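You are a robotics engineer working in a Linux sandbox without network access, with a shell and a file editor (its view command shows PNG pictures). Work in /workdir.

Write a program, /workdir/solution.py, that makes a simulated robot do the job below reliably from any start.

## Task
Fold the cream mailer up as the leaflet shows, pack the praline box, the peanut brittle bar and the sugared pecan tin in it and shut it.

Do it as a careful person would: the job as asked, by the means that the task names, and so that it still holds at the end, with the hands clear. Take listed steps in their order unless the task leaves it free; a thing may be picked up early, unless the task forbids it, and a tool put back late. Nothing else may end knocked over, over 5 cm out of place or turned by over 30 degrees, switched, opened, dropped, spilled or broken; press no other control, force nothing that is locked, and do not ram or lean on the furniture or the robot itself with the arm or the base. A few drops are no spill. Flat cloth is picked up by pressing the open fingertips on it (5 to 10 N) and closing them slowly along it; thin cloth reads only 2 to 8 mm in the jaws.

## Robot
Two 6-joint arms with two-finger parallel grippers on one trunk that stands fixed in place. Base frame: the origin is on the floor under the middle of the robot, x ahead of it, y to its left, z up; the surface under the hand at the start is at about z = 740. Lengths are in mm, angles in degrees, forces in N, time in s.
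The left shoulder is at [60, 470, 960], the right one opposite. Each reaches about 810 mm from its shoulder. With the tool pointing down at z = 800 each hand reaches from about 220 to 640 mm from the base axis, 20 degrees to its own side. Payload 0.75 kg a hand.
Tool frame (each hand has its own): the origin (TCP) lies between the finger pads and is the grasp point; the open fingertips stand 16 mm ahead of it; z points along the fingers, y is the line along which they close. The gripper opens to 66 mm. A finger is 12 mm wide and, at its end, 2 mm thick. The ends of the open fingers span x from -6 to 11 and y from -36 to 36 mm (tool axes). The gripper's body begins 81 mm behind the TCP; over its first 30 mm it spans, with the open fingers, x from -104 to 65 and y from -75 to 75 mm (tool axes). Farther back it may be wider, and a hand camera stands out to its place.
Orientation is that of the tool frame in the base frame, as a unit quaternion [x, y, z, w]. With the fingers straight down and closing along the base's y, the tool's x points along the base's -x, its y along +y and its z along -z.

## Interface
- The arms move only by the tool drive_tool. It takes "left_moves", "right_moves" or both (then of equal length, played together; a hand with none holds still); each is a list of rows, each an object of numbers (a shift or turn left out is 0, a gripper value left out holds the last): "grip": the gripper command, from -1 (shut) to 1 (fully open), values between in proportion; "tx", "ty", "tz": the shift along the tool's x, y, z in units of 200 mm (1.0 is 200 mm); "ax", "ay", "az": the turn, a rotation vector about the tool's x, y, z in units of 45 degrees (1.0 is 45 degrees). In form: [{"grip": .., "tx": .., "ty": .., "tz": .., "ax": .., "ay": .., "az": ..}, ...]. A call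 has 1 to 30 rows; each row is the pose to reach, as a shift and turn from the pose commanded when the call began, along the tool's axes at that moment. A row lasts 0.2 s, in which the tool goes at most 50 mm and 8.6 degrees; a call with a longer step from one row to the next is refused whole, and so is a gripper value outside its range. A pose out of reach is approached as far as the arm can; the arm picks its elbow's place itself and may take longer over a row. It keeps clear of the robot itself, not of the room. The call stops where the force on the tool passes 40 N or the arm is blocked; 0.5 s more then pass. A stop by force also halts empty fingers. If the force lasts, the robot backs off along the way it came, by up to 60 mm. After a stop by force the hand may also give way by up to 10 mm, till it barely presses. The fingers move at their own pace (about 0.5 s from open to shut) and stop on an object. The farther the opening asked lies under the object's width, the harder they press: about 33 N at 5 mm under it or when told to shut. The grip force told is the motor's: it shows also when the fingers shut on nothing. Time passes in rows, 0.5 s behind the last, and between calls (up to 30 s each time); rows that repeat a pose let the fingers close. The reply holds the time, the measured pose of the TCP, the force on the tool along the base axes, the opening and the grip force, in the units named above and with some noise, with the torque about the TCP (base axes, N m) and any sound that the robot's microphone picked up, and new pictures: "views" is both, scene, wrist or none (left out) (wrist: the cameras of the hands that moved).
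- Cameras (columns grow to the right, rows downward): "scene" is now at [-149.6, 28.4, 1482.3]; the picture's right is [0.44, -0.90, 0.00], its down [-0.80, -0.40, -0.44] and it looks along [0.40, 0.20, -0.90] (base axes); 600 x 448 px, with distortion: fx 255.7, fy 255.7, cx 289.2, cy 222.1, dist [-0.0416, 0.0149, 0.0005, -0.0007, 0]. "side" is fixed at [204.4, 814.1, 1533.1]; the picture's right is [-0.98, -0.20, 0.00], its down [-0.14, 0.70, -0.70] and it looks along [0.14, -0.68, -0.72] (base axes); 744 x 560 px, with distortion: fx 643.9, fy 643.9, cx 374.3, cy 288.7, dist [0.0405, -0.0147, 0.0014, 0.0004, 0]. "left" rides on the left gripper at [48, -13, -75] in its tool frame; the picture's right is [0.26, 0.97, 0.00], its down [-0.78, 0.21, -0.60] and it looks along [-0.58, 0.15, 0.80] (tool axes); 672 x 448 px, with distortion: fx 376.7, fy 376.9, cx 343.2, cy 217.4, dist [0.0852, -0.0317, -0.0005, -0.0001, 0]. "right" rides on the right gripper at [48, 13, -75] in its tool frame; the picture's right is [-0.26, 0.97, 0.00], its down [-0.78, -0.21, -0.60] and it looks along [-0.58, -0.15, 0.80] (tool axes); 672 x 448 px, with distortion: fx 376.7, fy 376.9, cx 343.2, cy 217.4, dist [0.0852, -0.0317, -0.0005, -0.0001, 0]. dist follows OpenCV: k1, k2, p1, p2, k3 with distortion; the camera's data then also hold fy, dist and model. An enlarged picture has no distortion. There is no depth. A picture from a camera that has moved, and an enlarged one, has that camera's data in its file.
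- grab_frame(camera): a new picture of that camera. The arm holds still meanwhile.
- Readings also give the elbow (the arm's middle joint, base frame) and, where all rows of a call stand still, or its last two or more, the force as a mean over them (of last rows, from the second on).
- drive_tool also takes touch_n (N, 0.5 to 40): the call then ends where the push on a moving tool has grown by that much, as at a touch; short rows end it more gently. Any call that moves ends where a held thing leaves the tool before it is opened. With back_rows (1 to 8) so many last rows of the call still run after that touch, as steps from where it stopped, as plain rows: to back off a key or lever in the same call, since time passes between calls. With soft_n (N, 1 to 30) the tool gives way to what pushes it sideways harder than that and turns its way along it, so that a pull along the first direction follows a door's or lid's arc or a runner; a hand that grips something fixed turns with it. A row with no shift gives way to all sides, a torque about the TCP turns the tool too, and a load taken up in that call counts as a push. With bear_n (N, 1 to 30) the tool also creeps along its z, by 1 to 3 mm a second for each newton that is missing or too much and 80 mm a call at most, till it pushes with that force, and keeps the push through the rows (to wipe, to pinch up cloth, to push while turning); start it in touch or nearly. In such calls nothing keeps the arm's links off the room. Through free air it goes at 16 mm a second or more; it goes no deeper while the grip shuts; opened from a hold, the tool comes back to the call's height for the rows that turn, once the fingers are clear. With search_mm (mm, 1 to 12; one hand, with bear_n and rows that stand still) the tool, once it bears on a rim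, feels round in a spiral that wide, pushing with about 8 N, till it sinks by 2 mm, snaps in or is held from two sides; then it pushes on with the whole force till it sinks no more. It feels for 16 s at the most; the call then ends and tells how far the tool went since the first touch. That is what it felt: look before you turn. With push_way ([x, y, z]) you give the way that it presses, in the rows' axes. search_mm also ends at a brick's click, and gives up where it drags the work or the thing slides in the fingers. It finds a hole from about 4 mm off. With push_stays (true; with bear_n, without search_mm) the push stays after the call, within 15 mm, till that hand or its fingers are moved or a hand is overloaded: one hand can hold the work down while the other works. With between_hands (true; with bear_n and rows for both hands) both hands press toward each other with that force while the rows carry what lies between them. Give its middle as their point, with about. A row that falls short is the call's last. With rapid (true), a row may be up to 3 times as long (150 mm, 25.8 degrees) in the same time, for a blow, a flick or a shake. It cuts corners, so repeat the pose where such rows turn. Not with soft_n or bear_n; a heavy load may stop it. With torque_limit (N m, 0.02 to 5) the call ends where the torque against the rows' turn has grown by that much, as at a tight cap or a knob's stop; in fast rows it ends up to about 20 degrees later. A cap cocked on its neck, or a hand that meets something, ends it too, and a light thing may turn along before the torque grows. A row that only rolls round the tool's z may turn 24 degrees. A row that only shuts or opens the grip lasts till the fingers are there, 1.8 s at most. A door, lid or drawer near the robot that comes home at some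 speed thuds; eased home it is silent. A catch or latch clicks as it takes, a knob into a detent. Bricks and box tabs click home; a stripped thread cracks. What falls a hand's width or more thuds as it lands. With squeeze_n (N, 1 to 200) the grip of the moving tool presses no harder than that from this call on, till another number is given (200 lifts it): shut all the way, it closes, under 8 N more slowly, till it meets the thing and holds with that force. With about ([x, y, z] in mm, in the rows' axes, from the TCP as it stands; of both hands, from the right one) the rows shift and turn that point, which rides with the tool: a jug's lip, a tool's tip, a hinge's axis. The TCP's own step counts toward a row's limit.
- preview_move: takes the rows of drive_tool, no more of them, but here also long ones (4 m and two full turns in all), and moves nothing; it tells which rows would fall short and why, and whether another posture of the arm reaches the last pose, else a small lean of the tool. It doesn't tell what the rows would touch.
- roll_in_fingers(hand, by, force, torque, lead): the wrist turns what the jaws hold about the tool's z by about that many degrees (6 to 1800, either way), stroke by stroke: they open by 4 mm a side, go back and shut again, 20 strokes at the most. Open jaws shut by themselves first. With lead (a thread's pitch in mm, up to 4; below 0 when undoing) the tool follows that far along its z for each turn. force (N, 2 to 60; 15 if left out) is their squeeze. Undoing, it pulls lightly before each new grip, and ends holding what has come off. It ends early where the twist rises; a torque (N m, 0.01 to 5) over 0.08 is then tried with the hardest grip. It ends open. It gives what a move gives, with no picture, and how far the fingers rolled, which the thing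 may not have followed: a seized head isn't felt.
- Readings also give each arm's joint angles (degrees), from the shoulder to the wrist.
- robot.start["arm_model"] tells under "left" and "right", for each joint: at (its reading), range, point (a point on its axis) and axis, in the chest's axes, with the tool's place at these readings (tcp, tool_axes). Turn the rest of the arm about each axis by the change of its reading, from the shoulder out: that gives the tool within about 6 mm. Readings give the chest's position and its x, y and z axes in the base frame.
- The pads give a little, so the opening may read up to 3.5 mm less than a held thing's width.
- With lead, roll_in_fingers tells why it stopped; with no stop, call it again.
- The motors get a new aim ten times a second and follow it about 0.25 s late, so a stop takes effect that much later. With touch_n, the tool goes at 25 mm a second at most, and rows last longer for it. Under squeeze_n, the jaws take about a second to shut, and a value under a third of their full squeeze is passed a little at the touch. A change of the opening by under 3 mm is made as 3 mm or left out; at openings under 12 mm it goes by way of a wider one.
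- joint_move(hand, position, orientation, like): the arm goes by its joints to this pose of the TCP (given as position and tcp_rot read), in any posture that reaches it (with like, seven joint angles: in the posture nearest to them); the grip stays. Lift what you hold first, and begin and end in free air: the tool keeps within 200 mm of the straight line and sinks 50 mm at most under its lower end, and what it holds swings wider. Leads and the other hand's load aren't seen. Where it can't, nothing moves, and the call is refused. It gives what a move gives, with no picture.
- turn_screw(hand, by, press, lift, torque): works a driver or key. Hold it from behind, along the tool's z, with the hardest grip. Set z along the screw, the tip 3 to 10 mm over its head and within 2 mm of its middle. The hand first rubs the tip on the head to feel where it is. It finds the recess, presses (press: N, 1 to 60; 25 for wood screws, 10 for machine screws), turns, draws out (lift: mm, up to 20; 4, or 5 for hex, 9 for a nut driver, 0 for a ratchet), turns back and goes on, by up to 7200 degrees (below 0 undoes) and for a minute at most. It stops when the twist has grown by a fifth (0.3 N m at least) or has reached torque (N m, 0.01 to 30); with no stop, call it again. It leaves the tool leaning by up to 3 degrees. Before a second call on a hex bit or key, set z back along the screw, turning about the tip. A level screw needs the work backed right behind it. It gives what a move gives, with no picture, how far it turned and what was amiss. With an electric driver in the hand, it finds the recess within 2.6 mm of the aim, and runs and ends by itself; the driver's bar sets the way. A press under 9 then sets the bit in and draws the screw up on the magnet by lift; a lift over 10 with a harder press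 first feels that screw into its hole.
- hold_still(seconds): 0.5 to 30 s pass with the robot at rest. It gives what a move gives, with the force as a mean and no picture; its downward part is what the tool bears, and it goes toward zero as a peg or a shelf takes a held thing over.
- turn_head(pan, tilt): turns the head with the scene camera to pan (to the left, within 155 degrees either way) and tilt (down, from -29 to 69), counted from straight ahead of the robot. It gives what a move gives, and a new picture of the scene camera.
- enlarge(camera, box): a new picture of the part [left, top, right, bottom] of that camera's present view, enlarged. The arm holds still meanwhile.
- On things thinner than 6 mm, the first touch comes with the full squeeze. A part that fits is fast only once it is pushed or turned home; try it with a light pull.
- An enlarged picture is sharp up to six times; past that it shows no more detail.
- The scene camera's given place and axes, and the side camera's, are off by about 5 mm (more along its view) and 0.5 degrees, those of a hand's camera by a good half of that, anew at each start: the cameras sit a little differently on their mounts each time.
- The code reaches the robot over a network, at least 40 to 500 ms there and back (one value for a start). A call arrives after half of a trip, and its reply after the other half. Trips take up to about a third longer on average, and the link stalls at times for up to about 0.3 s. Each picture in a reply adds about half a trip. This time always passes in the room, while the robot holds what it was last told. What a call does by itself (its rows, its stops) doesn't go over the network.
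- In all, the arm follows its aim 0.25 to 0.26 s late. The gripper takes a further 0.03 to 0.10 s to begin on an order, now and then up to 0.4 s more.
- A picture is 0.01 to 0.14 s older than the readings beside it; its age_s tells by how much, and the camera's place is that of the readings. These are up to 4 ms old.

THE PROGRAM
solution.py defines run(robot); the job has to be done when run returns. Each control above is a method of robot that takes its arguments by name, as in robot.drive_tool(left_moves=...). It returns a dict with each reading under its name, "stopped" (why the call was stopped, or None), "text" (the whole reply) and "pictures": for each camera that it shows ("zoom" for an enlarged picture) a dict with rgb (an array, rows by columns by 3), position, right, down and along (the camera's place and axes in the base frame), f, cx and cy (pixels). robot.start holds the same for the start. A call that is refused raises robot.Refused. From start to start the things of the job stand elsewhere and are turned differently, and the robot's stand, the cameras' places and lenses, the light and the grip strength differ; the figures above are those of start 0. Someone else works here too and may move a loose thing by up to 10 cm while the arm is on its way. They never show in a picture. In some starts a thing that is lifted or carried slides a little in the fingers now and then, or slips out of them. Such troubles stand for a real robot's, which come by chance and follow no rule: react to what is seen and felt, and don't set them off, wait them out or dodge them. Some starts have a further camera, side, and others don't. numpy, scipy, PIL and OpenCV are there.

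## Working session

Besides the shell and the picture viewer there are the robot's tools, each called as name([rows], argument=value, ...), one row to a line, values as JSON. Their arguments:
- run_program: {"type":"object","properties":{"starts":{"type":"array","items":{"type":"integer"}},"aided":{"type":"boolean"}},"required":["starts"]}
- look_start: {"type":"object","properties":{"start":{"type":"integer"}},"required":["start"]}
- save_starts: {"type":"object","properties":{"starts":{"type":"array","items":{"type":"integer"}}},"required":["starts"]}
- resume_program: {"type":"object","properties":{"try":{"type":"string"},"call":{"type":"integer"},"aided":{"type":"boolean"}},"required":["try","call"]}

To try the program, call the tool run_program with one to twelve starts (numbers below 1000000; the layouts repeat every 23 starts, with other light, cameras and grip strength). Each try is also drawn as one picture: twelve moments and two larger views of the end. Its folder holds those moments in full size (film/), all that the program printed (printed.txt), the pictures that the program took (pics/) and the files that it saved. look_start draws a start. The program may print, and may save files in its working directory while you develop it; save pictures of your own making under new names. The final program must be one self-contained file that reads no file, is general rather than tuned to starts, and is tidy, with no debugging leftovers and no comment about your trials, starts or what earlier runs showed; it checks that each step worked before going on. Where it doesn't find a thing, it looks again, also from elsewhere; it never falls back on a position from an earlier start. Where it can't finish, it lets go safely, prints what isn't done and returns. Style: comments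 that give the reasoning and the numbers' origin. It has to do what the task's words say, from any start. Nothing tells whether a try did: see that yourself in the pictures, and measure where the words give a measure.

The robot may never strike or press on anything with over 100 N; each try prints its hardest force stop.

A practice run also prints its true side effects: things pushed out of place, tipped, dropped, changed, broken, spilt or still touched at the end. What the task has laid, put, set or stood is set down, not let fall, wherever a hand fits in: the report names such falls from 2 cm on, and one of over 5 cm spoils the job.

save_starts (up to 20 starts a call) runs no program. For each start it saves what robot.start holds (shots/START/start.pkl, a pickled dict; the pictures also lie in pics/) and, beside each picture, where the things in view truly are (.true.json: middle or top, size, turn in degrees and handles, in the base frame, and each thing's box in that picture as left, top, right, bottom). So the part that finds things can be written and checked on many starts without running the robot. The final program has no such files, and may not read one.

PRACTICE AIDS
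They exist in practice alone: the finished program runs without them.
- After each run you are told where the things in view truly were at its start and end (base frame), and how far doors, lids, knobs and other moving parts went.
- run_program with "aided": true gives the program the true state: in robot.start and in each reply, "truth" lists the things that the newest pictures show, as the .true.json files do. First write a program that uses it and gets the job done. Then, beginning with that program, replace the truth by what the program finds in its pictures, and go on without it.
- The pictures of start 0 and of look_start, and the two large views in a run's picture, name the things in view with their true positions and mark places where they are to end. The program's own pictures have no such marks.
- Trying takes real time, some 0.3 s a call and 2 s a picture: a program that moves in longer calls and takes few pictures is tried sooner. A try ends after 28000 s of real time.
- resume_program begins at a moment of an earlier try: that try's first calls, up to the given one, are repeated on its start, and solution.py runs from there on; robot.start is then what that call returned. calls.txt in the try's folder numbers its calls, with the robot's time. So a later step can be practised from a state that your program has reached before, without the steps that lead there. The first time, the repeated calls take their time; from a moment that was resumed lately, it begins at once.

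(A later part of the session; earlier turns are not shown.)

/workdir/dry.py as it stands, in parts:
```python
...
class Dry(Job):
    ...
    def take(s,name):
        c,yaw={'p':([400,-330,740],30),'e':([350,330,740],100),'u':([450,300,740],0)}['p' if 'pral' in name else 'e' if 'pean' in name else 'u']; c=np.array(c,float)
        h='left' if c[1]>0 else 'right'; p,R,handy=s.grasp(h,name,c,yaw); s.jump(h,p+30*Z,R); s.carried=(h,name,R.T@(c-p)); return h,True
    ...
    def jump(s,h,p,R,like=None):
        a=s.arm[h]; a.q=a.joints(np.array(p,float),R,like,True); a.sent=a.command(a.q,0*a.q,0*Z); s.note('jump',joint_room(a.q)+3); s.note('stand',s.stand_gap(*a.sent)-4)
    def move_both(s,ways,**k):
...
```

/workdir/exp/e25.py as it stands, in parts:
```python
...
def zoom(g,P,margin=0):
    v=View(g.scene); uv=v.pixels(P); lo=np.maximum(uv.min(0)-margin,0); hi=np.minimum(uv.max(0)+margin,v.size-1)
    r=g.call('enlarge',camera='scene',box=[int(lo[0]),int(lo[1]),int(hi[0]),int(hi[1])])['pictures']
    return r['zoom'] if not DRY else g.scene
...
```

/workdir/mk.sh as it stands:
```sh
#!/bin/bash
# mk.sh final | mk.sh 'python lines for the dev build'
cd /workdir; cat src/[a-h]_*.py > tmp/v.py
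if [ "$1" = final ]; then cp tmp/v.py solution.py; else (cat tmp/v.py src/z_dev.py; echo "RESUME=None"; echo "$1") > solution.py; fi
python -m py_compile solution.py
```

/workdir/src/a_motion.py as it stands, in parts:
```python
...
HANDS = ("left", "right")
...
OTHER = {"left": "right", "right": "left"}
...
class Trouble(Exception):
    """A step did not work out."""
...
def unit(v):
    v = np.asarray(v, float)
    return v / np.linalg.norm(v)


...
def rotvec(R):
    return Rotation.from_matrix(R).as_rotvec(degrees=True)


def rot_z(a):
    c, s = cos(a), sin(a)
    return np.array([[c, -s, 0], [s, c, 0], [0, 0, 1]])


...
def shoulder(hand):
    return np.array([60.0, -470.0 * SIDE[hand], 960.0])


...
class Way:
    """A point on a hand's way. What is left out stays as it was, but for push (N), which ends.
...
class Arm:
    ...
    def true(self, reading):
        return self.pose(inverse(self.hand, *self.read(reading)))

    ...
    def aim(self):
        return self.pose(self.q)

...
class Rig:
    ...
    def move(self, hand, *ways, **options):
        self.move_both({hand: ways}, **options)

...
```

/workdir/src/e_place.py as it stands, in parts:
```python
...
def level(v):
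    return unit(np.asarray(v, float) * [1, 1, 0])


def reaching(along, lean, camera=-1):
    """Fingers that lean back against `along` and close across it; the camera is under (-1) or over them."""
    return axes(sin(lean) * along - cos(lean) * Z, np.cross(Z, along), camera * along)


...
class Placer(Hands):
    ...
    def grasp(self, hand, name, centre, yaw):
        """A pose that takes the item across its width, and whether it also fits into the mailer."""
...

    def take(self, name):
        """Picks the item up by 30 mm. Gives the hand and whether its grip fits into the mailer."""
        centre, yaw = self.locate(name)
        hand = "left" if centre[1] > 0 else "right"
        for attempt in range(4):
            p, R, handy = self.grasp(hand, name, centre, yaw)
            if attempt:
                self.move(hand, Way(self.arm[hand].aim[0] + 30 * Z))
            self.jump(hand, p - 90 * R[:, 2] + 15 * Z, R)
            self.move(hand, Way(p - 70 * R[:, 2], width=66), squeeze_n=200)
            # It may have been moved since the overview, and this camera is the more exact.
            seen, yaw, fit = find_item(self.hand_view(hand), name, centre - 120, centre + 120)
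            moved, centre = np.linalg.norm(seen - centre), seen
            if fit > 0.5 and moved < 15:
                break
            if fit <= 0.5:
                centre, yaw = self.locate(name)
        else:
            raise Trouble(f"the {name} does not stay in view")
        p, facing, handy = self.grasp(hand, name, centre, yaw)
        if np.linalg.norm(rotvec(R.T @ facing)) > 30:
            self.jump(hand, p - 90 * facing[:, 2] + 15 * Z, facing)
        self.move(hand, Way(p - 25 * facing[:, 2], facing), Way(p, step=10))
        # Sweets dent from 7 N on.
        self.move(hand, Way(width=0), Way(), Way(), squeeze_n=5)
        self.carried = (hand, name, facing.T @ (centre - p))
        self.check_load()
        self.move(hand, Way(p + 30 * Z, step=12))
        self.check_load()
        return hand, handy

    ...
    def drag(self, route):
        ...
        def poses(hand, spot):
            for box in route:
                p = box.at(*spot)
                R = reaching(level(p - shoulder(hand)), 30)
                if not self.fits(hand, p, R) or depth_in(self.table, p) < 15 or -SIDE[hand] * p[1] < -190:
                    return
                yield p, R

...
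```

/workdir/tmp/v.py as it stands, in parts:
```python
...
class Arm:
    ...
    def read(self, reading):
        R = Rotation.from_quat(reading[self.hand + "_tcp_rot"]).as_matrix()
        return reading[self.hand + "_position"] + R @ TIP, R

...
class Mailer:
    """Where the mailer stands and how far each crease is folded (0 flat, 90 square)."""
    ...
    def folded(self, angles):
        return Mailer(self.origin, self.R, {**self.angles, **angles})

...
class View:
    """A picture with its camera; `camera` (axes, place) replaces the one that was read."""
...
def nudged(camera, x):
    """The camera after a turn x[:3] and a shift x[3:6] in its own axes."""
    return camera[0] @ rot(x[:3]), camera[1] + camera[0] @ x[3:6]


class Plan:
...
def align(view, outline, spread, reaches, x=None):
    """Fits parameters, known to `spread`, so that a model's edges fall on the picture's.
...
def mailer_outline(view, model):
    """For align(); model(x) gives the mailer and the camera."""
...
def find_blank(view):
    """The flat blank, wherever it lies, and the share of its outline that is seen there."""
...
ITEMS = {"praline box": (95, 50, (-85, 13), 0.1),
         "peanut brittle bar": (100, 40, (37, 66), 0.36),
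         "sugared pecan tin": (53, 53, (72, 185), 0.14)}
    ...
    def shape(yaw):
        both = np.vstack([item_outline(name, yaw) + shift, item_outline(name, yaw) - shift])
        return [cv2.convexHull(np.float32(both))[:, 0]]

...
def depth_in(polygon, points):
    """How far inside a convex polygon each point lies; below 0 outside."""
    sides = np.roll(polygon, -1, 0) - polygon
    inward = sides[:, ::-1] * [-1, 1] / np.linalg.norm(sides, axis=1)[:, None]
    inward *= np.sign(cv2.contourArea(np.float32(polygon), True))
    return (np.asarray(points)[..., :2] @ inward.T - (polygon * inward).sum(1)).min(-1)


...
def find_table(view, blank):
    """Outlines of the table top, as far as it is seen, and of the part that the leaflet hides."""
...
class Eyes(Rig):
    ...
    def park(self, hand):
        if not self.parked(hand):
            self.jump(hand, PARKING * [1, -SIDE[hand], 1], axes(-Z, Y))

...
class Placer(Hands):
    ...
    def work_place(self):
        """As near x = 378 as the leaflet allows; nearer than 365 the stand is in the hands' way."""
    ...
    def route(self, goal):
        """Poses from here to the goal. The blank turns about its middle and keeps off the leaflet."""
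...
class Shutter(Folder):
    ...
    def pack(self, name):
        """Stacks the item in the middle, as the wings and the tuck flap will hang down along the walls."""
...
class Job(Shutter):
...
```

run_program(starts=[4,15,0,9], aided=true)

```text
start 4: the program ran to its end; ended at 65 s after 63 calls; force stops 0; side effects: none; picture: runs/059_start4/film.png
truly, at the start (base frame, mm): cream mailer middle [353.0, -24.0, 741.0], turned -94.0 degrees; praline box middle [559.0, 249.0, 748.0], turned 8.0 degrees; cream mailer inside top [357.0, -25.0, 743.0], turned -94.0 degrees; peanut brittle bar middle [391.0, -324.0, 748.0], turned 33.0 degrees; sugared pecan tin middle [629.0, -235.0, 748.0], turned 49.0 degrees; cream mailer right outer wall middle [345.0, -149.0, 741.0], turned to -0.0 degrees (shut 90.0, open 0.0); cream mailer right wall top middle [343.0, -184.0, 741.0], turned to -0.0 degrees (shut 90.0, open 0.0); cream mailer right front ear middle [273.0, -128.0, 741.0], turned to -0.0 degrees (shut 90.0, open 0.0); cream mailer right inner wall middle [341.0, -218.0, 741.0], turned to -0.0 degrees (shut 90.0, open 0.0); cream mailer right back ear middle [420.0, -138.0, 741.0], turned to 0.0 degrees (shut 90.0, open 0.0); cream mailer left front ear middle [287.0, 89.0, 741.0], turned to -0.0 degrees (shut 90.0, open 0.0); cream mailer front wall middle [278.0, -20.0, 741.0], turned to -0.0 degrees (shut 90.0, open 0.0); cream mailer left outer wall middle [361.0, 100.0, 741.0], turned to -0.0 degrees (shut 90.0, open 0.0); cream mailer left wall top middle [363.0, 135.0, 741.0], turned to -0.0 degrees (shut 90.0, open 0.0); cream mailer back wall middle [429.0, -29.0, 741.0], turned to -0.0 degrees (shut 90.0, open 0.0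); cream mailer left inner wall middle [366.0, 169.0, 741.0], turned to -0.0 degrees (shut 90.0, open 0.0)
truly, at the end (base frame, mm): cream mailer middle [365.0, -5.0, 742.0], turned -89.0 degrees; praline box middle [559.0, 249.0, 748.0], turned 8.0 degrees; cream mailer inside top [369.0, -5.0, 743.0], turned -89.0 degrees; peanut brittle bar middle [391.0, -324.0, 748.0], turned 33.0 degrees; sugared pecan tin middle [629.0, -235.0, 748.0], turned 49.0 degrees; cream mailer right inner wall middle [367.0, -199.0, 742.0], turned to 0.0 degrees (shut 90.0, open 0.0); cream mailer left inner wall middle [363.0, 189.0, 742.0], turned to 0.0 degrees (shut 90.0, open 0.0); cream mailer right wall top middle [367.0, -165.0, 742.0], turned to 0.0 degrees (shut 90.0, open 0.0); cream mailer left wall top middle [363.0, 155.0, 742.0], turned to 0.0 degrees (shut 90.0, open 0.0); cream mailer right outer wall middle [366.0, -130.0, 742.0], turned to 0.0 degrees (shut 90.0, open 0.0); cream mailer right front ear middle [292.0, -114.0, 742.0], turned to 0.0 degrees (shut 90.0, open 0.0); cream mailer left outer wall middle [364.0, 120.0, 742.0], turned to 0.0 degrees (shut 90.0, open 0.0); cream mailer left front ear middle [290.0, 103.0, 742.0], turned to 0.0 degrees (shut 90.0, open 0.0)
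truly, parts that move: cream mailer right outer wall turns from 90 (shut) to 0 (open) degrees: -0 at the start, -0 to -0 on the way, 0 at the end; cream mailer right wall top turns from 90 (shut) to 0 (open) degrees: -0 at the start, -0 to -0 on the way, 0 at the end; cream mailer right front ear turns from 90 (shut) to 0 (open) degrees: -0 at the start, -0 to -0 on the way, 0 at the end; cream mailer right inner wall turns from 90 (shut) to 0 (open) degrees: -0 at the start, -0 to -0 on the way, 0 at the end; cream mailer right back ear turns from 90 (shut) to 0 (open) degrees: 0 at the start, 0 to 0 on the way, 0 at the end; cream mailer left front ear turns from 90 (shut) to 0 (open) degrees: -0 at the start, -0 to -0 on the way, 0 at the end; cream mailer front wall turns from 90 (shut) to 0 (open) degrees: -0 at the start, -0 to -0 on the way, -0 at the end; cream mailer left outer wall turns from 90 (shut) to 0 (open) degrees: -0 at the start, -0 to -0 on the way, 0 at the end
stopped at crease the back wall

start 15: the program ran to its end; ended at 302 s after 363 calls; force stops 0; side effects: none; picture: runs/059_start15/film.png
truly, at the start (base frame, mm): cream mailer middle [421.0, -22.0, 742.0], turned 31.0 degrees; praline box middle [407.0, 278.0, 748.0], turned 45.0 degrees; cream mailer inside top [418.0, -18.0, 743.0], turned 31.0 degrees; peanut brittle bar middle [431.0, -278.0, 748.0], turned 109.0 degrees; sugared pecan tin middle [423.0, -422.0, 748.0], turned -123.0 degrees; cream mailer lid middle [343.0, 106.0, 742.0], turned to 0.0 degrees (shut 90.0, open 0.0); cream mailer back wall middle [381.0, 43.0, 741.0], turned to 0.0 degrees (shut 90.0, open 0.0); cream mailer left front ear middle [366.0, -141.0, 742.0], turned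 to -0.0 degrees (shut 90.0, open 0.0); cream mailer left lid wing middle [254.0, 51.0, 742.0], turned to 0.0 degrees (shut 90.0, open 0.0); cream mailer tuck flap middle [306.0, 166.0, 742.0], turned to -0.0 degrees (shut 90.0, open 0.0); cream mailer left back ear middle [289.0, -15.0, 741.0], turned to 0.0 degrees (shut 90.0, open 0.0); cream mailer left wall top middle [284.0, -105.0, 742.0], turned to 0.0 degrees (shut 90.0, open 0.0); cream mailer left outer wall middle [314.0, -86.0, 742.0], turned to 0.0 degrees (shut 90.0, open 0.0); cream mailer right lid wing middle [433.0, 160.0, 742.0], turned to 0.0 degrees (shut 90.0, open 0.0); cream mailer left inner wall middle [255.0, -122.0, 742.0], turned to 0.0 degrees (shut 90.0, open 0.0); cream mailer right back ear middle [475.0, 98.0, 741.0], turned to -0.0 degrees (shut 90.0, open 0.0)
truly, at the end (base frame, mm): cream mailer middle [421.0, -22.0, 742.0], turned 31.0 degrees; praline box middle [393.0, 332.0, 748.0], turned 49.0 degrees; cream mailer inside top [418.0, -18.0, 743.0], turned 31.0 degrees; peanut brittle bar middle [431.0, -278.0, 748.0], turned 109.0 degrees; sugared pecan tin middle [423.0, -422.0, 748.0], turned -123.0 degrees; cream mailer tuck flap middle [306.0, 166.0, 742.0], turned to -0.0 degrees (shut 90.0, open 0.0); cream mailer right lid wing middle [433.0, 160.0, 742.0], turned to 0.0 degrees (shut 90.0, open 0.0); cream mailer left front ear middle [366.0, -141.0, 742.0], turned to -0.0 degrees (shut 90.0, open 0.0); cream mailer left inner wall middle [255.0, -122.0, 742.0], turned to 0.0 degrees (shut 90.0, open 0.0); cream mailer lid middle [343.0, 106.0, 742.0], turned to 0.0 degrees (shut 90.0, open 0.0); cream mailer left wall top middle [284.0, -105.0, 742.0], turned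 to 0.0 degrees (shut 90.0, open 0.0)
truly, parts that move: cream mailer lid turns from 90 (shut) to 0 (open) degrees: 0 at the start, 0 to 0 on the way, 0 at the end; cream mailer back wall turns from 90 (shut) to 0 (open) degrees: 0 at the start, 0 to 0 on the way, 0 at the end; cream mailer left front ear turns from 90 (shut) to 0 (open) degrees: -0 at the start, -0 to -0 on the way, -0 at the end; cream mailer left lid wing turns from 90 (shut) to 0 (open) degrees: 0 at the start, 0 to 0 on the way, 0 at the end; cream mailer tuck flap turns from 90 (shut) to 0 (open) degrees: -0 at the start, -0 to -0 on the way, -0 at the end; cream mailer left back ear turns from 90 (shut) to 0 (open) degrees: 0 at the start, 0 to 0 on the way, 0 at the end; cream mailer left wall top turns from 90 (shut) to 0 (open) degrees: 0 at the start, 0 to 0 on the way, 0 at the end; cream mailer left outer wall turns from 90 (shut) to 0 (open) degrees: 0 at the start, 0 to 0 on the way, 0 at the end
Trying to lay the blank straight: the peanut brittle bar does not stay in view
again: lay the blank straight #123
Trying to lay the blank straight: the peanut brittle bar does not stay in view
again: lay the blank straight #157
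Trying to lay the blank straight: the peanut brittle bar does not stay in view
again: lay the blank straight #191
Trying to lay the blank straight: the peanut brittle bar does not stay in view
Not done: could not lay the blank straight

start 0: the program ran to its end; ended at 88 s after 101 calls; force stops 0; side effects: none; picture: runs/059_start0/film.png
truly, at the start (base frame, mm): cream mailer middle [423.0, 87.0, 741.0], turned 103.0 degrees; praline box middle [403.0, 437.0, 748.0], turned 63.0 degrees; cream mailer inside top [419.0, 86.0, 743.0], turned 103.0 degrees; peanut brittle bar middle [350.0, -135.0, 748.0], turned -164.0 degrees; sugared pecan tin middle [234.0, -153.0, 748.0], turned -90.0 degrees; cream mailer left back ear middle [375.0, -35.0, 741.0], turned to 0.0 degrees (shut 90.0, open 0.0); cream mailer left lid wing middle [301.0, -48.0, 741.0], turned to 0.0 degrees (shut 90.0, open 0.0); cream mailer left outer wall middle [450.0, -35.0, 741.0], turned to -0.0 degrees (shut 90.0, open 0.0); cream mailer left wall top middle [458.0, -69.0, 741.0], turned to -0.0 degrees (shut 90.0, open 0.0); cream mailer back wall middle [349.0, 70.0, 741.0], turned to -0.0 degrees (shut 90.0, open 0.0); cream mailer lid middle [277.0, 54.0, 741.0], turned to -0.0 degrees (shut 90.0, open 0.0); cream mailer left inner wall middle [465.0, -102.0, 741.0], turned to -0.0 degrees (shut 90.0, open 0.0); cream mailer right outer wall middle [396.0, 209.0, 741.0], turned to -0.0 degrees (shut 90.0, open 0.0); cream mailer right back ear middle [327.0, 177.0, 741.0], turned to 0.0 degrees (shut 90.0, open 0.0); cream mailer right wall top middle [388.0, 243.0, 741.0], turned to -0.0 degrees (shut 90.0, open 0.0); cream mailer right inner wall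 middle [381.0, 276.0, 741.0], turned to -0.0 degrees (shut 90.0, open 0.0)
truly, at the end (base frame, mm): cream mailer middle [423.0, 87.0, 741.0], turned 103.0 degrees; praline box middle [403.0, 437.0, 748.0], turned 63.0 degrees; cream mailer inside top [419.0, 86.0, 743.0], turned 103.0 degrees; peanut brittle bar middle [390.0, -343.0, 748.0], turned 169.0 degrees; sugared pecan tin middle [415.0, -464.0, 748.0], turned -149.0 degrees; cream mailer right inner wall middle [381.0, 276.0, 741.0], turned to -0.0 degrees (shut 90.0, open 0.0); cream mailer right wall top middle [388.0, 243.0, 741.0], turned to -0.0 degrees (shut 90.0, open 0.0); cream mailer right outer wall middle [396.0, 209.0, 741.0], turned to -0.0 degrees (shut 90.0, open 0.0); cream mailer right back ear middle [327.0, 177.0, 741.0], turned to 0.0 degrees (shut 90.0, open 0.0); cream mailer right lid wing middle [255.0, 157.0, 741.0], turned to 0.0 degrees (shut 90.0, open 0.0); cream mailer right front ear middle [471.0, 209.0, 741.0], turned to -0.0 degrees (shut 90.0, open 0.0)
truly, parts that move: cream mailer left back ear turns from 90 (shut) to 0 (open) degrees: 0 at the start, 0 to 0 on the way, 0 at the end; cream mailer left lid wing turns from 90 (shut) to 0 (open) degrees: 0 at the start, 0 to 0 on the way, 0 at the end; cream mailer left outer wall turns from 90 (shut) to 0 (open) degrees: -0 at the start, -0 to -0 on the way, -0 at the end; cream mailer left wall top turns from 90 (shut) to 0 (open) degrees: -0 at the start, -0 to -0 on the way, -0 at the end; cream mailer back wall turns from 90 (shut) to 0 (open) degrees: -0 at the start, -0 to -0 on the way, -0 at the end; cream mailer lid turns from 90 (shut) to 0 (open) degrees: -0 at the start, -0 to -0 on the way, -0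 at the end; cream mailer left inner wall turns from 90 (shut) to 0 (open) degrees: -0 at the start, -0 to -0 on the way, -0 at the end; cream mailer right outer wall turns from 90 (shut) to 0 (open) degrees: -0 at the start, -0 to -0 on the way, -0 at the end
Trying to lay the blank straight: the hands find no place to press the blank
again: lay the blank straight #92
Trying to lay the blank straight: the hands find no place to press the blank
again: lay the blank straight #95
Trying to lay the blank straight: the hands find no place to press the blank
again: lay the blank straight #98
Trying to lay the blank straight: the hands find no place to press the blank
Not done: could not lay the blank straight

start 9: the program ran to its end; ended at 141 s after 152 calls; force stops 0; side effects: none; picture: runs/059_start9/film.png
truly, at the start (base frame, mm): cream mailer middle [379.0, -192.0, 741.0], turned -64.0 degrees; praline box middle [528.0, 174.0, 748.0], turned -74.0 degrees; cream mailer inside top [383.0, -190.0, 743.0], turned -64.0 degrees; peanut brittle bar middle [637.0, -479.0, 748.0], turned 50.0 degrees; sugared pecan tin middle [351.0, -407.0, 748.0], turned 122.0 degrees; cream mailer left inner wall middle [293.0, -18.0, 741.0], turned to -0.0 degrees (shut 90.0, open 0.0); cream mailer left wall top middle [308.0, -48.0, 741.0], turned to -0.0 degrees (shut 90.0, open 0.0); cream mailer left outer wall middle [324.0, -80.0, 741.0], turned to -0.0 degrees (shut 90.0, open 0.0); cream mailer left back ear middle [397.0, -61.0, 741.0], turned to 0.0 degrees (shut 90.0, open 0.0); cream mailer left front ear middle [265.0, -127.0, 741.0], turned to -0.0 degrees (shut 90.0, open 0.0); cream mailer left lid wing middle [466.0, -32.0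, 741.0], turned to 0.0 degrees (shut 90.0, open 0.0); cream mailer back wall middle [447.0, -158.0, 741.0], turned to -0.0 degrees (shut 90.0, open 0.0); cream mailer front wall middle [311.0, -225.0, 741.0], turned to 0.0 degrees (shut 90.0, open 0.0); cream mailer lid middle [513.0, -126.0, 741.0], turned to -0.0 degrees (shut 90.0, open 0.0); cream mailer right front ear middle [361.0, -322.0, 741.0], turned to -0.0 degrees (shut 90.0, open 0.0); cream mailer right outer wall middle [434.0, -304.0, 741.0], turned to -0.0 degrees (shut 90.0, open 0.0)
truly, at the end (base frame, mm): cream mailer middle [377.0, -110.0, 742.0], turned -71.0 degrees; praline box middle [396.0, 345.0, 748.0], turned -63.0 degrees; cream mailer inside top [381.0, -109.0, 743.0], turned -71.0 degrees; peanut brittle bar middle [637.0, -479.0, 748.0], turned 50.0 degrees; sugared pecan tin middle [343.0, -457.0, 748.0], turned 112.0 degrees; cream mailer right inner wall middle [441.0, -293.0, 742.0], turned to 0.0 degrees (shut 90.0, open 0.0); cream mailer right front ear middle [343.0, -237.0, 742.0], turned to 0.0 degrees (shut 90.0, open 0.0); cream mailer right wall top middle [430.0, -261.0, 742.0], turned to 0.0 degrees (shut 90.0, open 0.0); cream mailer right outer wall middle [418.0, -228.0, 742.0], turned to 0.0 degrees (shut 90.0, open 0.0); cream mailer front wall middle [306.0, -135.0, 742.0], turned to 0.0 degrees (shut 90.0, open 0.0); cream mailer right back ear middle [483.0, -189.0, 742.0], turned to 0.1 degrees (shut 90.0, open 0.0)
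truly, parts that move: cream mailer left inner wall turns from 90 (shut) to 0 (open) degrees: -0 at the start, -0 to -0 on the way, -0 at the end; cream mailer left wall top turns from 90 (shut) to 0 (open) degrees: -0 at the start, -0 to 0.1 on the way, 0.1 at the end; cream mailer left outer wall turns from 90 (shut) to 0 (open) degrees: -0 at the start, -0 to -0 on the way, -0 at the end; cream mailer left back ear turns from 90 (shut) to 0 (open) degrees: 0 at the start, 0 to 0 on the way, 0 at the end; cream mailer left front ear turns from 90 (shut) to 0 (open) degrees: -0 at the start, -0 to -0 on the way, 0 at the end; cream mailer left lid wing turns from 90 (shut) to 0 (open) degrees: 0 at the start, 0 to 0 on the way, 0 at the end; cream mailer back wall turns from 90 (shut) to 0 (open) degrees: -0 at the start, -0 to -0 on the way, -0 at the end; cream mailer front wall turns from 90 (shut) to 0 (open) degrees: 0 at the start, 0 to 0 on the way, 0 at the end
Trying to lay the blank straight: the hands find no place to press the blank
again: lay the blank straight #143
Trying to lay the blank straight: the hands find no place to press the blank
again: lay the blank straight #146
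Trying to lay the blank straight: the hands find no place to press the blank
again: lay the blank straight #149
Trying to lay the blank straight: the hands find no place to press the blank
Not done: could not lay the blank straight
```

```bash
cd /workdir; grep -h CAL runs/059*/log.txt; sed -n '/lay the/,$p' runs/059_start9/log.txt | cut -c1-150 | head -60; sed -n '/lay the/,$p' runs/059_start4/log.txt | cut -c1-150; ls runs/059_start15/pics | grep right.png | head -14
```

```text
CAL [ 0.5  0.7 -0.4 -1.9  0.1 -2.1] [ 0.3  0.8 -0.8 -0.2 -0.3  1.7] [ 0.4 -0.5  0.2 -0.1  5.6 10.5] (array([0.5, 1.7]), np.float64(0.1))
CAL [ 0.9  0.4 -0.1 -4.2 -0.5  1.6] [-0.   1.1 -1.2  2.3 -2.4 -0.8] [-0.1  0.2  0.  -8.9 -2.3  4.4] (array([6.1, 8.1]), np.float64(0.4))
CAL [-0.2  0.3 -0.5  1.  -0.8 -0.3] [-0.3  0.5 -0.5  1.  -1.   4.3] [ 0.7  0.3 -0.3  0.8  9.2  2.9] (array([ 5.2, -0.3]), np.float64(0.1))
CAL [ 0.8  1.  -0.6 -1.8 -0.3  0. ] [ 1.   0.7 -0.4 -4.   1.2  2.8] [  0.2   0.1   0.7   3.4   4.4 -13.4] (array([-2.5, -1.5]), np.float64(-0.3))
== #43 t44 lay the blank straight
  #50 take L -275,298,74 e0,-0,1 w66 | 
  #53 take L -260,296,5 e0,1,0 w66 | 
  #55 take L -256,296,6 e4,0,1 w50 | box[531 173  8 -74  0]
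  #57 take L -258,296,36 e2,-0,1 w50 | box[529 174 38 -74  0]
  #59 stow L -469,254,34 e0,-1,-1 w50 | box[396 345 35 -63  0]
  #61 set_down L -469,254,4 e1,0,1 w50 | box[396 345  8 -63  0]
  #63 set_down L -469,254,4 e-1,-0,-0 w55 | 
  #65 stow L -490,254,103 e-0,0,0 w55 | 
  #73 take R 186,-134,73 e0,-2,-1 w66 | 
  #76 take R 184,-120,5 e-0,-0,-0 w66 | 
  #78 take R 184,-119,5 e0,0,-0 w52 | 
  #80 take R 185,-120,34 e1,0,-1 w52 | tin[ 352 -409  37 122  0]
  #82 stow R 223,-150,34 e-1,-1,-1 w52 | tin[ 342 -456  37 113  0]
  #84 set_down R 224,-151,3 e-0,-1,0 w52 | tin[ 342 -457  8 112  0]
  #86 set_down R 224,-150,3 e0,0,-0 w58 | 
  #88 stow R 231,-169,103 e1,-0,0 w58 | 
  #96 drag L -127,-4,12 e-2,-4,-1 w0 R 59,149,13 e-1,-1,-0 w0 | 
  #98 feel_down L -122,-5,5 e3,-5,3 w0 R 59,152,4 e-1,2,2 w0 | 
  #100 drag L -201,50,4 e-1,-4,-1 w0 R 12,171,4 e5,1,-0 w0 | mailer[ 378 -130  2 -69  0]
  #102 drag L -202,51,4 e-2,-7,-1 w0 R 11,172,4 e10,3,-0 w0 | 
  #104 lift_off L -202,51,94 e0,-0,0 w0 R 12,173,94 e1,1,0 w0 | 
  #113 drag L -126,-3,13 e-1,-3,-0 w0 R 57,147,11 e-3,-3,-2 w0 | 
  #115 feel_down L -123,-3,4 e2,-3,2 w0 R 57,151,4 e-3,1,2 w0 | mailer[ 378 -128  2 -69  0]
  #117 drag L -140,6,4 e-0,-2,-0 w0 R 48,155,4 e1,2,-0 w0 | mailer[ 378 -117  1 -70  0]
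  #119 drag L -140,6,4 e-1,-3,-1 w0 R 47,151,4 e1,1,-0 w0 | 
  #121 lift_off L -140,6,94 e-0,-0,0 w0 R 48,154,94 e1,2,-0 w0 | 
  #130 drag L -125,-3,12 e-0,-3,-1 w0 R 59,147,12 e-1,-3,-1 w0 | 
  #132 feel_down L -123,-4,5 e2,-4,3 w0 R 56,150,4 e-4,0,2 w0 | 
  #134 drag L -132,-0,4 e-1,-2,-0 w0 R 53,153,4 e1,2,-0 w0 | mailer[ 377 -111  1 -71  0]
  #136 drag L -133,0,4 e-3,-3,-1 w0 R 52,150,5 e2,2,-0 w0 | 
  #138 lift_off L -133,1,94 e0,0,0 w0 R 53,153,95 e1,2,0 w0 | 
TROUBLE the hands find no place to press the blank
== again lay the blank straight
TROUBLE the hands find no place to press the blank
== again lay the blank straight
TROUBLE the hands find no place to press the blank
== again lay the blank straight
TROUBLE the hands find no place to press the blank
END t137 real 235
== #43 t45 lay the blank straight
  #50 drag L -64,73,13 e1,-2,0 w0 R 28,218,12 e-2,-2,-1 w0 | 
  #52 feel_down L -63,74,5 e2,-1,3 w0 R 27,219,4 e-3,-1,2 w0 | 
  #54 drag L -91,78,5 e1,-2,0 w0 R -11,231,4 e1,1,-0 w0 | mailer[365 -6  1 -89  0]
  #56 drag L -92,78,5 e2,-4,1 w0 R -11,231,4 e2,3,-1 w0 | 
  #58 lift_off L -91,77,95 e1,-0,-1 w0 R -11,232,93 e-0,0,-1 w0 | 
== #63 t64 crease the back wall
END t64 real 113
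000_right.png
007_right.png
032_right.png
034_right.png
036_right.png
038_right.png
041_right.png
043_right.png
045_right.png
110_right.png
119_right.png
128_right.png
137_right.png
148_right.png
```

```bash
cd /workdir; ls runs/059_start9/pics | grep zoom.png | tail -3; python - <<'E'
import cv2,numpy as np,glob
f=sorted(glob.glob('runs/059_start9/pics/*zoom.png'))[-1]; g=sorted(glob.glob('runs/059_start0/pics/*zoom.png'))[-1]; h=sorted(glob.glob('runs/059_start15/pics/*zoom.png'))[-1]
ims=[cv2.imread(x) for x in (f,g,h,'runs/059_start15/pics/110_right.png')]
ims=[cv2.resize(i,(600,int(i.shape[0]*600/i.shape[1]))) for i in ims]; H=max(i.shape[0] for i in ims); ims=[cv2.copyMakeBorder(i,0,H-i.shape[0],0,0,0) for i in ims]
cv2.imwrite('tmp/a.png',np.vstack([np.hstack(ims[:2]),np.hstack(ims[2:])]))
E
cat runs/059_start9/pics/$(ls runs/059_start9/pics | grep zoom.json | tail -1) | head -c 600
```

```text
171_zoom.png
172_zoom.png
173_zoom.png
{"position": [-128.7, -0.2, 1487.0], "right": [-0.002, -1.0, 0.0], "down": [-0.8182, 0.0016, -0.5749], "along": [0.5749, -0.0011, -0.8182], "f": 402.8, "cx": 302.8, "cy": 245.8, "age_s": 0.096}
```

View /workdir/tmp/a.png

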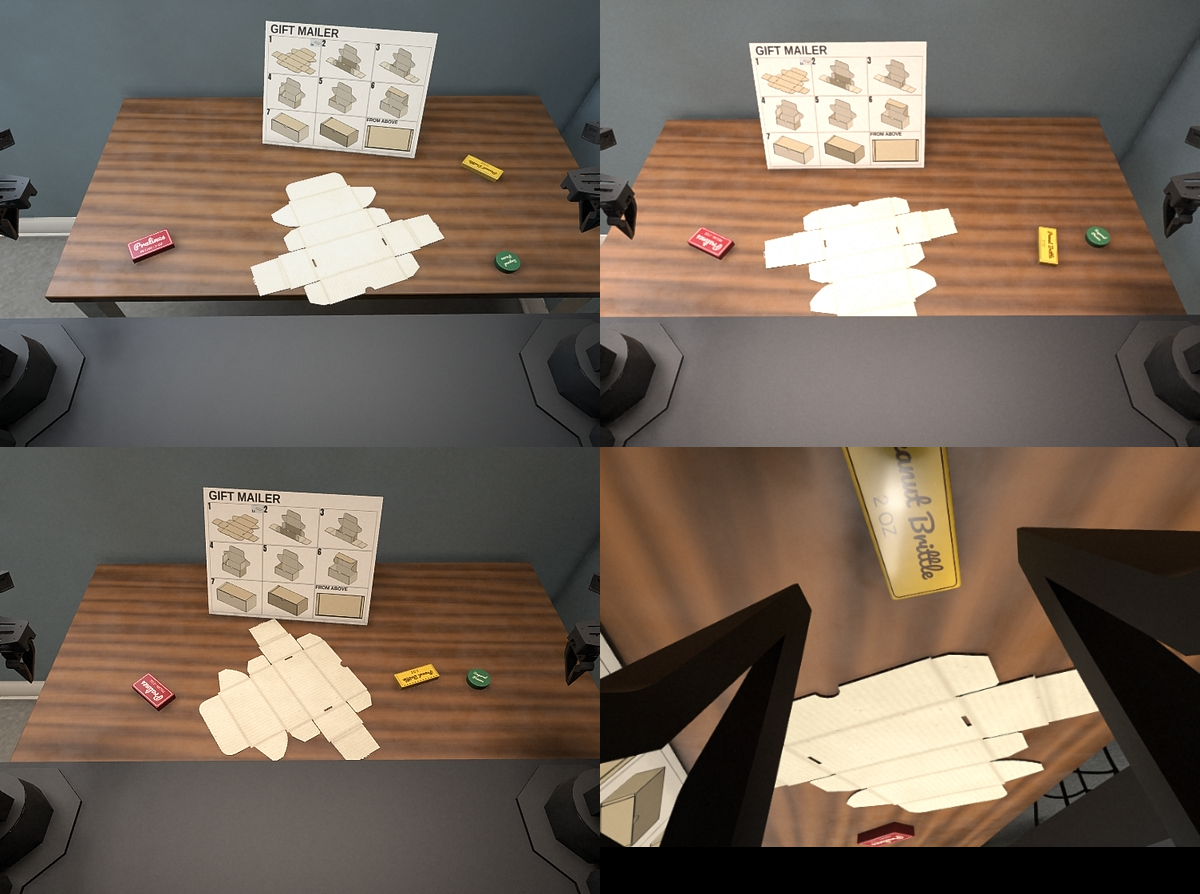

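```bash
cd /workdir; cat > exp/p1.py <<'E'
import sys,pickle,glob,json
exec(open('/workdir/tmp/v.py').read())
np.set_printoptions(precision=0,suppress=True,linewidth=200)
class R0:
    start=pickle.load(open('/workdir/shots/4/start.pkl','rb')); Refused=KeyError
def load(f):
    p=json.load(open(f[:-4]+'.json')); p['rgb']=cv2.imread(f)[...,::-1]; return p
for n in (9,0):
    v=View(load(sorted(glob.glob(f'runs/059_start{n}/pics/*zoom.png'))[-1])); g=Job(R0); g.box,_=find_blank(v); g.table,g.leaflet=find_table(v,g.box)
    print(g.box.origin,g.box.yaw,'table',g.table.tolist(),'leaf',g.leaflet.tolist())
    goal=g.work_place(); print(goal.origin,[b.origin[:2] for b in g.route(goal)[:4]])
E
python exp/p1.py
```

```text
[ 377. -107.  740.] -70.35117141081709 table [[898.0, 542.0], [768.0, 542.0], [528.0, 540.0], [376.0, 538.0], [268.0, 536.0], [268.0, 256.0], [274.0, -352.0], [278.0, -624.0], [286.0, -628.0], [422.0, -686.0], [630.0, -700.0], [898.0, -700.0]] leaf [[898.0, 116.0], [852.0, 116.0], [792.0, 114.0], [756.0, 112.0], [746.0, 110.0], [744.0, 108.0], [736.0, 56.0], [730.0, 16.0], [698.0, -204.0], [686.0, -290.0], [686.0, -296.0], [688.0, -298.0], [692.0, -300.0], [732.0, -312.0], [874.0, -354.0], [890.0, -358.0], [898.0, -358.0]]
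[369.   0. 740.] [array([ 377., -107.]), array([376., -98.]), array([375., -89.]), array([374., -80.])]
[422.  81. 740.] 102.78890706091495 table [[870.0, -244.0], [864.0, 686.0], [860.0, 688.0], [690.0, 690.0], [420.0, 692.0], [404.0, 692.0], [398.0, 690.0], [388.0, 686.0], [276.0, 638.0], [230.0, 618.0], [218.0, 612.0], [216.0, 610.0], [216.0, -378.0], [218.0, -432.0], [220.0, -474.0], [222.0, -500.0], [294.0, -598.0], [298.0, -602.0], [304.0, -606.0], [310.0, -608.0], [424.0, -608.0], [754.0, -606.0], [824.0, -604.0], [866.0, -602.0], [868.0, -582.0], [870.0, -516.0]] leaf [[898.0, 418.0], [892.0, 418.0], [884.0, 416.0], [836.0, 402.0], [706.0, 364.0], [672.0, 354.0], [660.0, 350.0], [656.0, 346.0], [656.0, 146.0], [658.0, -22.0], [660.0, -72.0], [666.0, -74.0], [694.0, -76.0], [760.0, -80.0], [876.0, -86.0], [898.0, -86.0]]
[378.   0. 740.] [array([422.,  81.]), array([422.,  82.]), array([423.,  83.]), array([423.,  84.])]
```

```bash
cd /workdir; python - <<'E'
s=open('src/e_place.py').read()
s=s.replace('''                R = reaching(level(p - shoulder(hand)), 30)
''','''                away = (p - shoulder(hand)) * [1, 1, 0]
                R = reaching(unit(away), np.interp(np.linalg.norm(away), (430, 630), (0, 33)))
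''')
a=s.index('    def take(self'); b=s.index('        self.move(hand, Way(p - 25 * facing')
s=s[:a]+'''    def take(self, name):
        """Picks the item up by 30 mm. Gives the hand and whether its grip fits into the mailer."""
        centre, yaw = self.locate(name)
        for _ in range(4):
            hand = "left" if centre[1] > 0 else "right"
            self.park(OTHER[hand])
            p, R, _ = self.grasp(hand, name, centre, yaw)
            # It may have been moved since the overview, and the hand's camera is the more exact.
            # From here the item shows between the fingers.
            self.jump(hand, p - 85 * R[:, 2] + 60 * R[:, 0] + 20 * Z, R)
            self.move(hand, Way(p - 60 * R[:, 2] + 50 * R[:, 0], width=66), squeeze_n=200)
            seen, yaw, fit = find_item(self.hand_view(hand), name, centre - 120, centre + 120)
            moved, centre = np.linalg.norm(seen - centre), seen
            if fit > 0.5 and moved < 15:
                break
            self.move(hand, Way(self.arm[hand].aim[0] + 40 * Z))
            if fit <= 0.5:
                centre, yaw = self.locate(name)
        else:
            raise Trouble(f"the {name} does not stay in view")
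        p, facing, handy = self.grasp(hand, name, centre, yaw)
        if np.linalg.norm(rotvec(R.T @ facing)) > 30:
            self.jump(hand, p - 90 * facing[:, 2] + 15 * Z, facing)
'''+s[b:]
s=s.replace("Way(p - 25 * facing[:, 2], facing), Way(p, step=10))","Way(p - 35 * facing[:, 2], facing), Way(p, step=10))")
open('src/e_place.py','w').write(s)
E
cat > exp/p2.py <<'E'
"""dry placement on all layouts"""
import sys,pickle,glob,json,os,time
exec(open('/workdir/dry.py').read().split("GOOD={}")[0]); OTHERS=False
os.chdir('/workdir')
if not os.path.exists('tmp/lay.pkl'):
    L=[]
    for n in range(23):
        T={t['name']:t for c in ('side','left','right','scene') for f in glob.glob(f'shots/{n}/pics/000_{c}.true.json') for t in json.load(open(f))['things']}
        v=View(pickle.load(open(f'shots/{n}/start.pkl','rb'))['pictures']['scene']); b,_=find_blank(v); m=T['cream mailer']
        bt=Mailer(m['centre'][:2]+[740],rot_z(m['yaw'])); v0=v.camera
        x=align(v,mailer_outline(v,lambda x:(bt,nudged(v0,x))),[.5,.5,.5,4,4,7,.5],(16,8,4,4))[0]; v.camera=nudged(v0,x)
        table,leaf=find_table(v,bt); xs=np.arange(150,900); edge=xs[np.argmax(depth_in(table,np.c_[xs,xs*0])>0)]
        L.append((m,edge,leaf,{k:(np.r_[T[k]['centre'][:2],740.],T[k]['yaw'],1) for k in ITEMS if k in T}))
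    pickle.dump(L,open('tmp/lay.pkl','wb'))
class P(Dry):
    place=Job.place; take=Job.take
    def look_flat(s): pass
    def survey(s): pass
    def locate(s,name): s.cur=s.items[name]; [s.park(h) for h in HANDS]; return s.cur[:2]
    def hand_view(s,h): return s
    def stow(s,k): n=s.carried[1]; Job.stow(s,k); s.o.append(f'{n.split()[-1]}{s.items[n][0][:2]}')
    def drag(s,route):
        s.cnt=None; Job.drag(s,route); s.box=route[s.cnt-1]; s.o.append(f'{s.box.yaw:.0f}')
    def move_both(s,w,**k):
        if len(w)==2 and s.__dict__.get('cnt',0) is None and len(w['left'])>1: s.cnt=len(w['left'])
        Dry.move_both(s,w,**k)
find_item=lambda s,*a:s.cur
for n,(m,edge,leaf,items) in enumerate(pickle.load(open('tmp/lay.pkl','rb'))):
    if len(sys.argv)>1 and n not in eval(sys.argv[1]): continue
    g=P(R0); g.w={}; g.o=[]; g.box=Mailer(m['centre'][:2]+[740],rot_z(m['yaw'])); g.table=np.array([[edge,-600],[900,-600],[900,540],[edge,540.]]); g.leaflet=leaf; g.items=items; t0=time.time()
    try:
        g.place(); g.o.append(g.box.origin[:2])
        g.box=g.box.folded({'front':89,'back':64})
        for k in list(items):
            for i in range(3):
                g.pack(k) if hasattr(g,'packed') else 0
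                if k in g.packed: g.items.pop(k); break
            g.o.append('ok' if k in g.packed else 'FAIL')
    except Trouble as t: g.o.append(t)
    print(n,edge,m['yaw'],*g.o,{k:round(v) for k,v in g.w.items() if v<5 and k!='room'},f'{time.time()-t0:.0f}s')
E
./mk.sh ''; python exp/p2.py
```

```text
0 524 103.0 there is no free place for the peanut brittle bar {} 0s
1 151 -70.0 bar[ 400. -440.] -90 [378.  -0.] ok ok ok {} 0s
2 344 -55.0 box[420. 340.] bar[ 420. -400.] tin[ 520. -320.] -90 [443.  -0.] ok ok ok {} 0s
3 217 -96.0 the peanut brittle bar is out of reach {} 0s
4 642 -94.0 the hands find no place to press the blank {} 0s
5 491 -109.0 the hands find no place to press the blank {} 0s
6 413 -109.0 bar[ 500. -340.] tin[ 500. -480.] the hands find no place to press the blank {} 0s
7 217 -52.0 bar[ 400. -440.] tin[ 320. -340.] -90 [378.  -0.] ok ok ok {} 0s
8 151 -82.0 tin[ 400. -340.] -90 [378.   0.] ok ok ok {} 0s
9 150 -64.0 box[400. 340.] tin[ 340. -440.] -90 [378.  -0.] ok ok ok {} 0s
10 219 -91.0 box[440. 400.] bar[ 360. -380.] -90 [378.  -0.] ok ok ok {} 0s
11 219 -98.0 bar[ 400. -380.] -90 [378.  -0.] ok ok ok {} 0s
12 222 -104.0 box[400. 340.] -90 [378.  -0.] ok ok ok {} 0s
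13 589 -88.0 there is no free place for the peanut brittle bar {} 0s
14 217 -97.0 bar[ 520. -440.] -90 [378.   0.] box[400. 340.] ok ok ok {'jump': -8} 0s
15 532 31.0 there is no free place for the praline box {} 0s
16 222 -168.0 bar[ 400. -340.] tin[ 360. -460.] -90 [378.  -0.] ok ok ok {} 0s
17 150 -110.0 box[400. 340.] bar[ 380. -480.] -90 [378.  -0.] ok ok ok {} 0s
18 207 139.0 box[400. 340.] bar[ 400. -480.] tin[ 520. -440.] -123 -90 [378.  -0.] ok ok ok {} 1s
19 224 -102.0 bar[ 340. -380.] -90 [378.   0.] ok ok ok {} 0s
20 150 -81.0 bar[ 400. -340.] -90 [374.  -0.] ok ok ok {} 0s
21 150 -127.0 box[400. 340.] -90 [378.   0.] ok ok ok {} 0s
22 218 -100.0 bar[ 400. -340.] -90 [368.  -0.] ok ok tin[ 400. -340.] ok {} 0s
```

```bash
cd /workdir; sed -i 's/    g=P(R0); g.w={}/    edge=270 if n in (2,4,9,13) else 217; g=P(R0); g.w={}/' exp/p2.py; sed -i "s/s.note('jump',joint_room(a.q)+3);/s.note('jump',joint_room(a.q)+3); joint_room(a.q)<0 and print('jump',h,p,a.q);/" dry.py; python exp/p2.py '[0,2,3,4,5,6,9,13,14,15]'; python - <<'E'
import pickle
for n,(m,e,l,it) in enumerate(pickle.load(open('/workdir/tmp/lay.pkl','rb'))): print(n,m['centre'][:2],[(k.split()[-1],v[0][:2].tolist(),v[1]) for k,v in it.items()])
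E
```

```text
0 217 103.0 bar[ 400. -340.] tin[ 360. -460.] -138 -90 [378.   0.] ok ok ok {} 1s
2 270 -55.0 box[400. 340.] tin[ 400. -340.] -90 [369.  -0.] ok bar[ 360. -460.] ok ok {} 0s
3 217 -96.0 the peanut brittle bar is out of reach {} 0s
4 270 -94.0 -90 [369.   0.] ok ok ok {} 0s
5 217 -109.0 -90 [378.  -0.] ok ok ok {} 0s
6 217 -109.0 bar[ 400. -340.] tin[ 360. -460.] -90 [378.   0.] ok ok ok {} 0s
9 270 -64.0 box[400. 340.] tin[ 340. -440.] -90 [369.  -0.] ok ok ok {} 0s
13 270 -88.0 bar[ 400. -340.] -90 [369.  -0.] ok ok ok {} 0s
jump left [663. 178. 861.] [ 24.  69.  11.   5.  89. 155.]
14 217 -97.0 bar[ 520. -440.] -90 [378.   0.] box[400. 340.] ok ok ok {'jump': -8} 0s
15 217 31.0 box[400. 340.] bar[ 340. -320.] bar[ 340. -320.] bar[ 340. -320.] bar[ 340. -320.] bar[ 340. -320.] bar[ 340. -320.] bar[ 340. -320.] bar[ 340. -320.] bar[ 340. -320.] bar[ 340. -320.] bar[ 340. -320.] bar[ 340. -320.] bar[ 340. -320.] the blank does not get to its place {} 0s
0 [423.0, 87.0] [('box', [403.0, 437.0], 63.0), ('bar', [350.0, -135.0], -164.0), ('tin', [234.0, -153.0], -90.0)]
1 [366.0, -117.0] [('box', [508.0, 364.0], 168.0), ('bar', [544.0, -358.0], 175.0), ('tin', [301.0, -341.0], -105.0)]
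2 [393.0, 25.0] [('box', [512.0, 268.0], -62.0), ('bar', [635.0, -218.0], 145.0), ('tin', [400.0, -270.0], -157.0)]
3 [372.0, 39.0] [('box', [592.0, 386.0], 170.0), ('bar', [656.0, -143.0], 159.0), ('tin', [379.0, -303.0], -49.0)]
4 [353.0, -24.0] [('box', [559.0, 249.0], 8.0), ('bar', [391.0, -324.0], 33.0), ('tin', [629.0, -235.0], 49.0)]
5 [356.0, 12.0] [('box', [561.0, 233.0], 77.0), ('bar', [530.0, -249.0], 124.0), ('tin', [449.0, -355.0], 42.0)]
6 [323.0, 45.0] [('box', [503.0, 301.0], -162.0), ('bar', [404.0, -244.0], -141.0), ('tin', [536.0, -156.0], -4.0)]
7 [337.0, -65.0] [('box', [584.0, 300.0], 10.0), ('bar', [504.0, -276.0], 68.0), ('tin', [394.0, -312.0], 43.0)]
8 [345.0, -20.0] [('box', [389.0, 372.0], 133.0), ('bar', [514.0, -241.0], -21.0), ('tin', [386.0, -298.0], -5.0)]
9 [379.0, -192.0] [('box', [528.0, 174.0], -74.0), ('bar', [637.0, -479.0], 50.0), ('tin', [351.0, -407.0], 122.0)]
10 [348.0, 99.0] [('box', [539.0, 322.0], 32.0), ('bar', [482.0, -112.0], -41.0), ('tin', [449.0, -289.0], -160.0)]
11 [367.0, -64.0] [('box', [527.0, 266.0], -148.0), ('bar', [430.0, -359.0], 113.0), ('tin', [616.0, -286.0], -58.0)]
12 [362.0, -49.0] [('box', [536.0, 155.0], -32.0), ('bar', [440.0, -444.0], -101.0), ('tin', [513.0, -302.0], 0.0)]
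13 [370.0, 71.0] [('box', [413.0, 461.0], 78.0), ('bar', [644.0, -88.0], -5.0), ('tin', [520.0, -260.0], -15.0)]
14 [335.0, -12.0] [('box', [636.0, 209.0], 131.0), ('bar', [440.0, -290.0], -29.0), ('tin', [400.0, -395.0], 89.0)]
15 [421.0, -22.0] [('box', [407.0, 278.0], 45.0), ('bar', [431.0, -278.0], 109.0), ('tin', [423.0, -422.0], -123.0)]
16 [350.0, 92.0] [('box', [578.0, 393.0], 176.0), ('bar', [430.0, -236.0], 171.0), ('tin', [266.0, -235.0], -44.0)]
17 [331.0, -211.0] [('box', [546.0, 229.0], -71.0), ('bar', [353.0, -421.0], 97.0), ('tin', [518.0, -454.0], 78.0)]
18 [455.0, -163.0] [('box', [414.0, 184.0], 24.0), ('bar', [451.0, -441.0], -73.0), ('tin', [286.0, -382.0], 117.0)]
19 [378.0, 30.0] [('box', [515.0, 326.0], -179.0), ('bar', [486.0, -223.0], 97.0), ('tin', [458.0, -336.0], -88.0)]
20 [307.0, 28.0] [('box', [495.0, 367.0], 44.0), ('bar', [456.0, -190.0], -2.0), ('tin', [553.0, -302.0], 68.0)]
21 [298.0, -169.0] [('box', [295.0, 252.0], 66.0), ('bar', [411.0, -469.0], 98.0), ('tin', [281.0, -463.0], 180.0)]
22 [323.0, 11.0] [('box', [552.0, 235.0], -106.0), ('bar', [444.0, -261.0], 33.0), ('tin', [249.0, -363.0], -26.0)]
```

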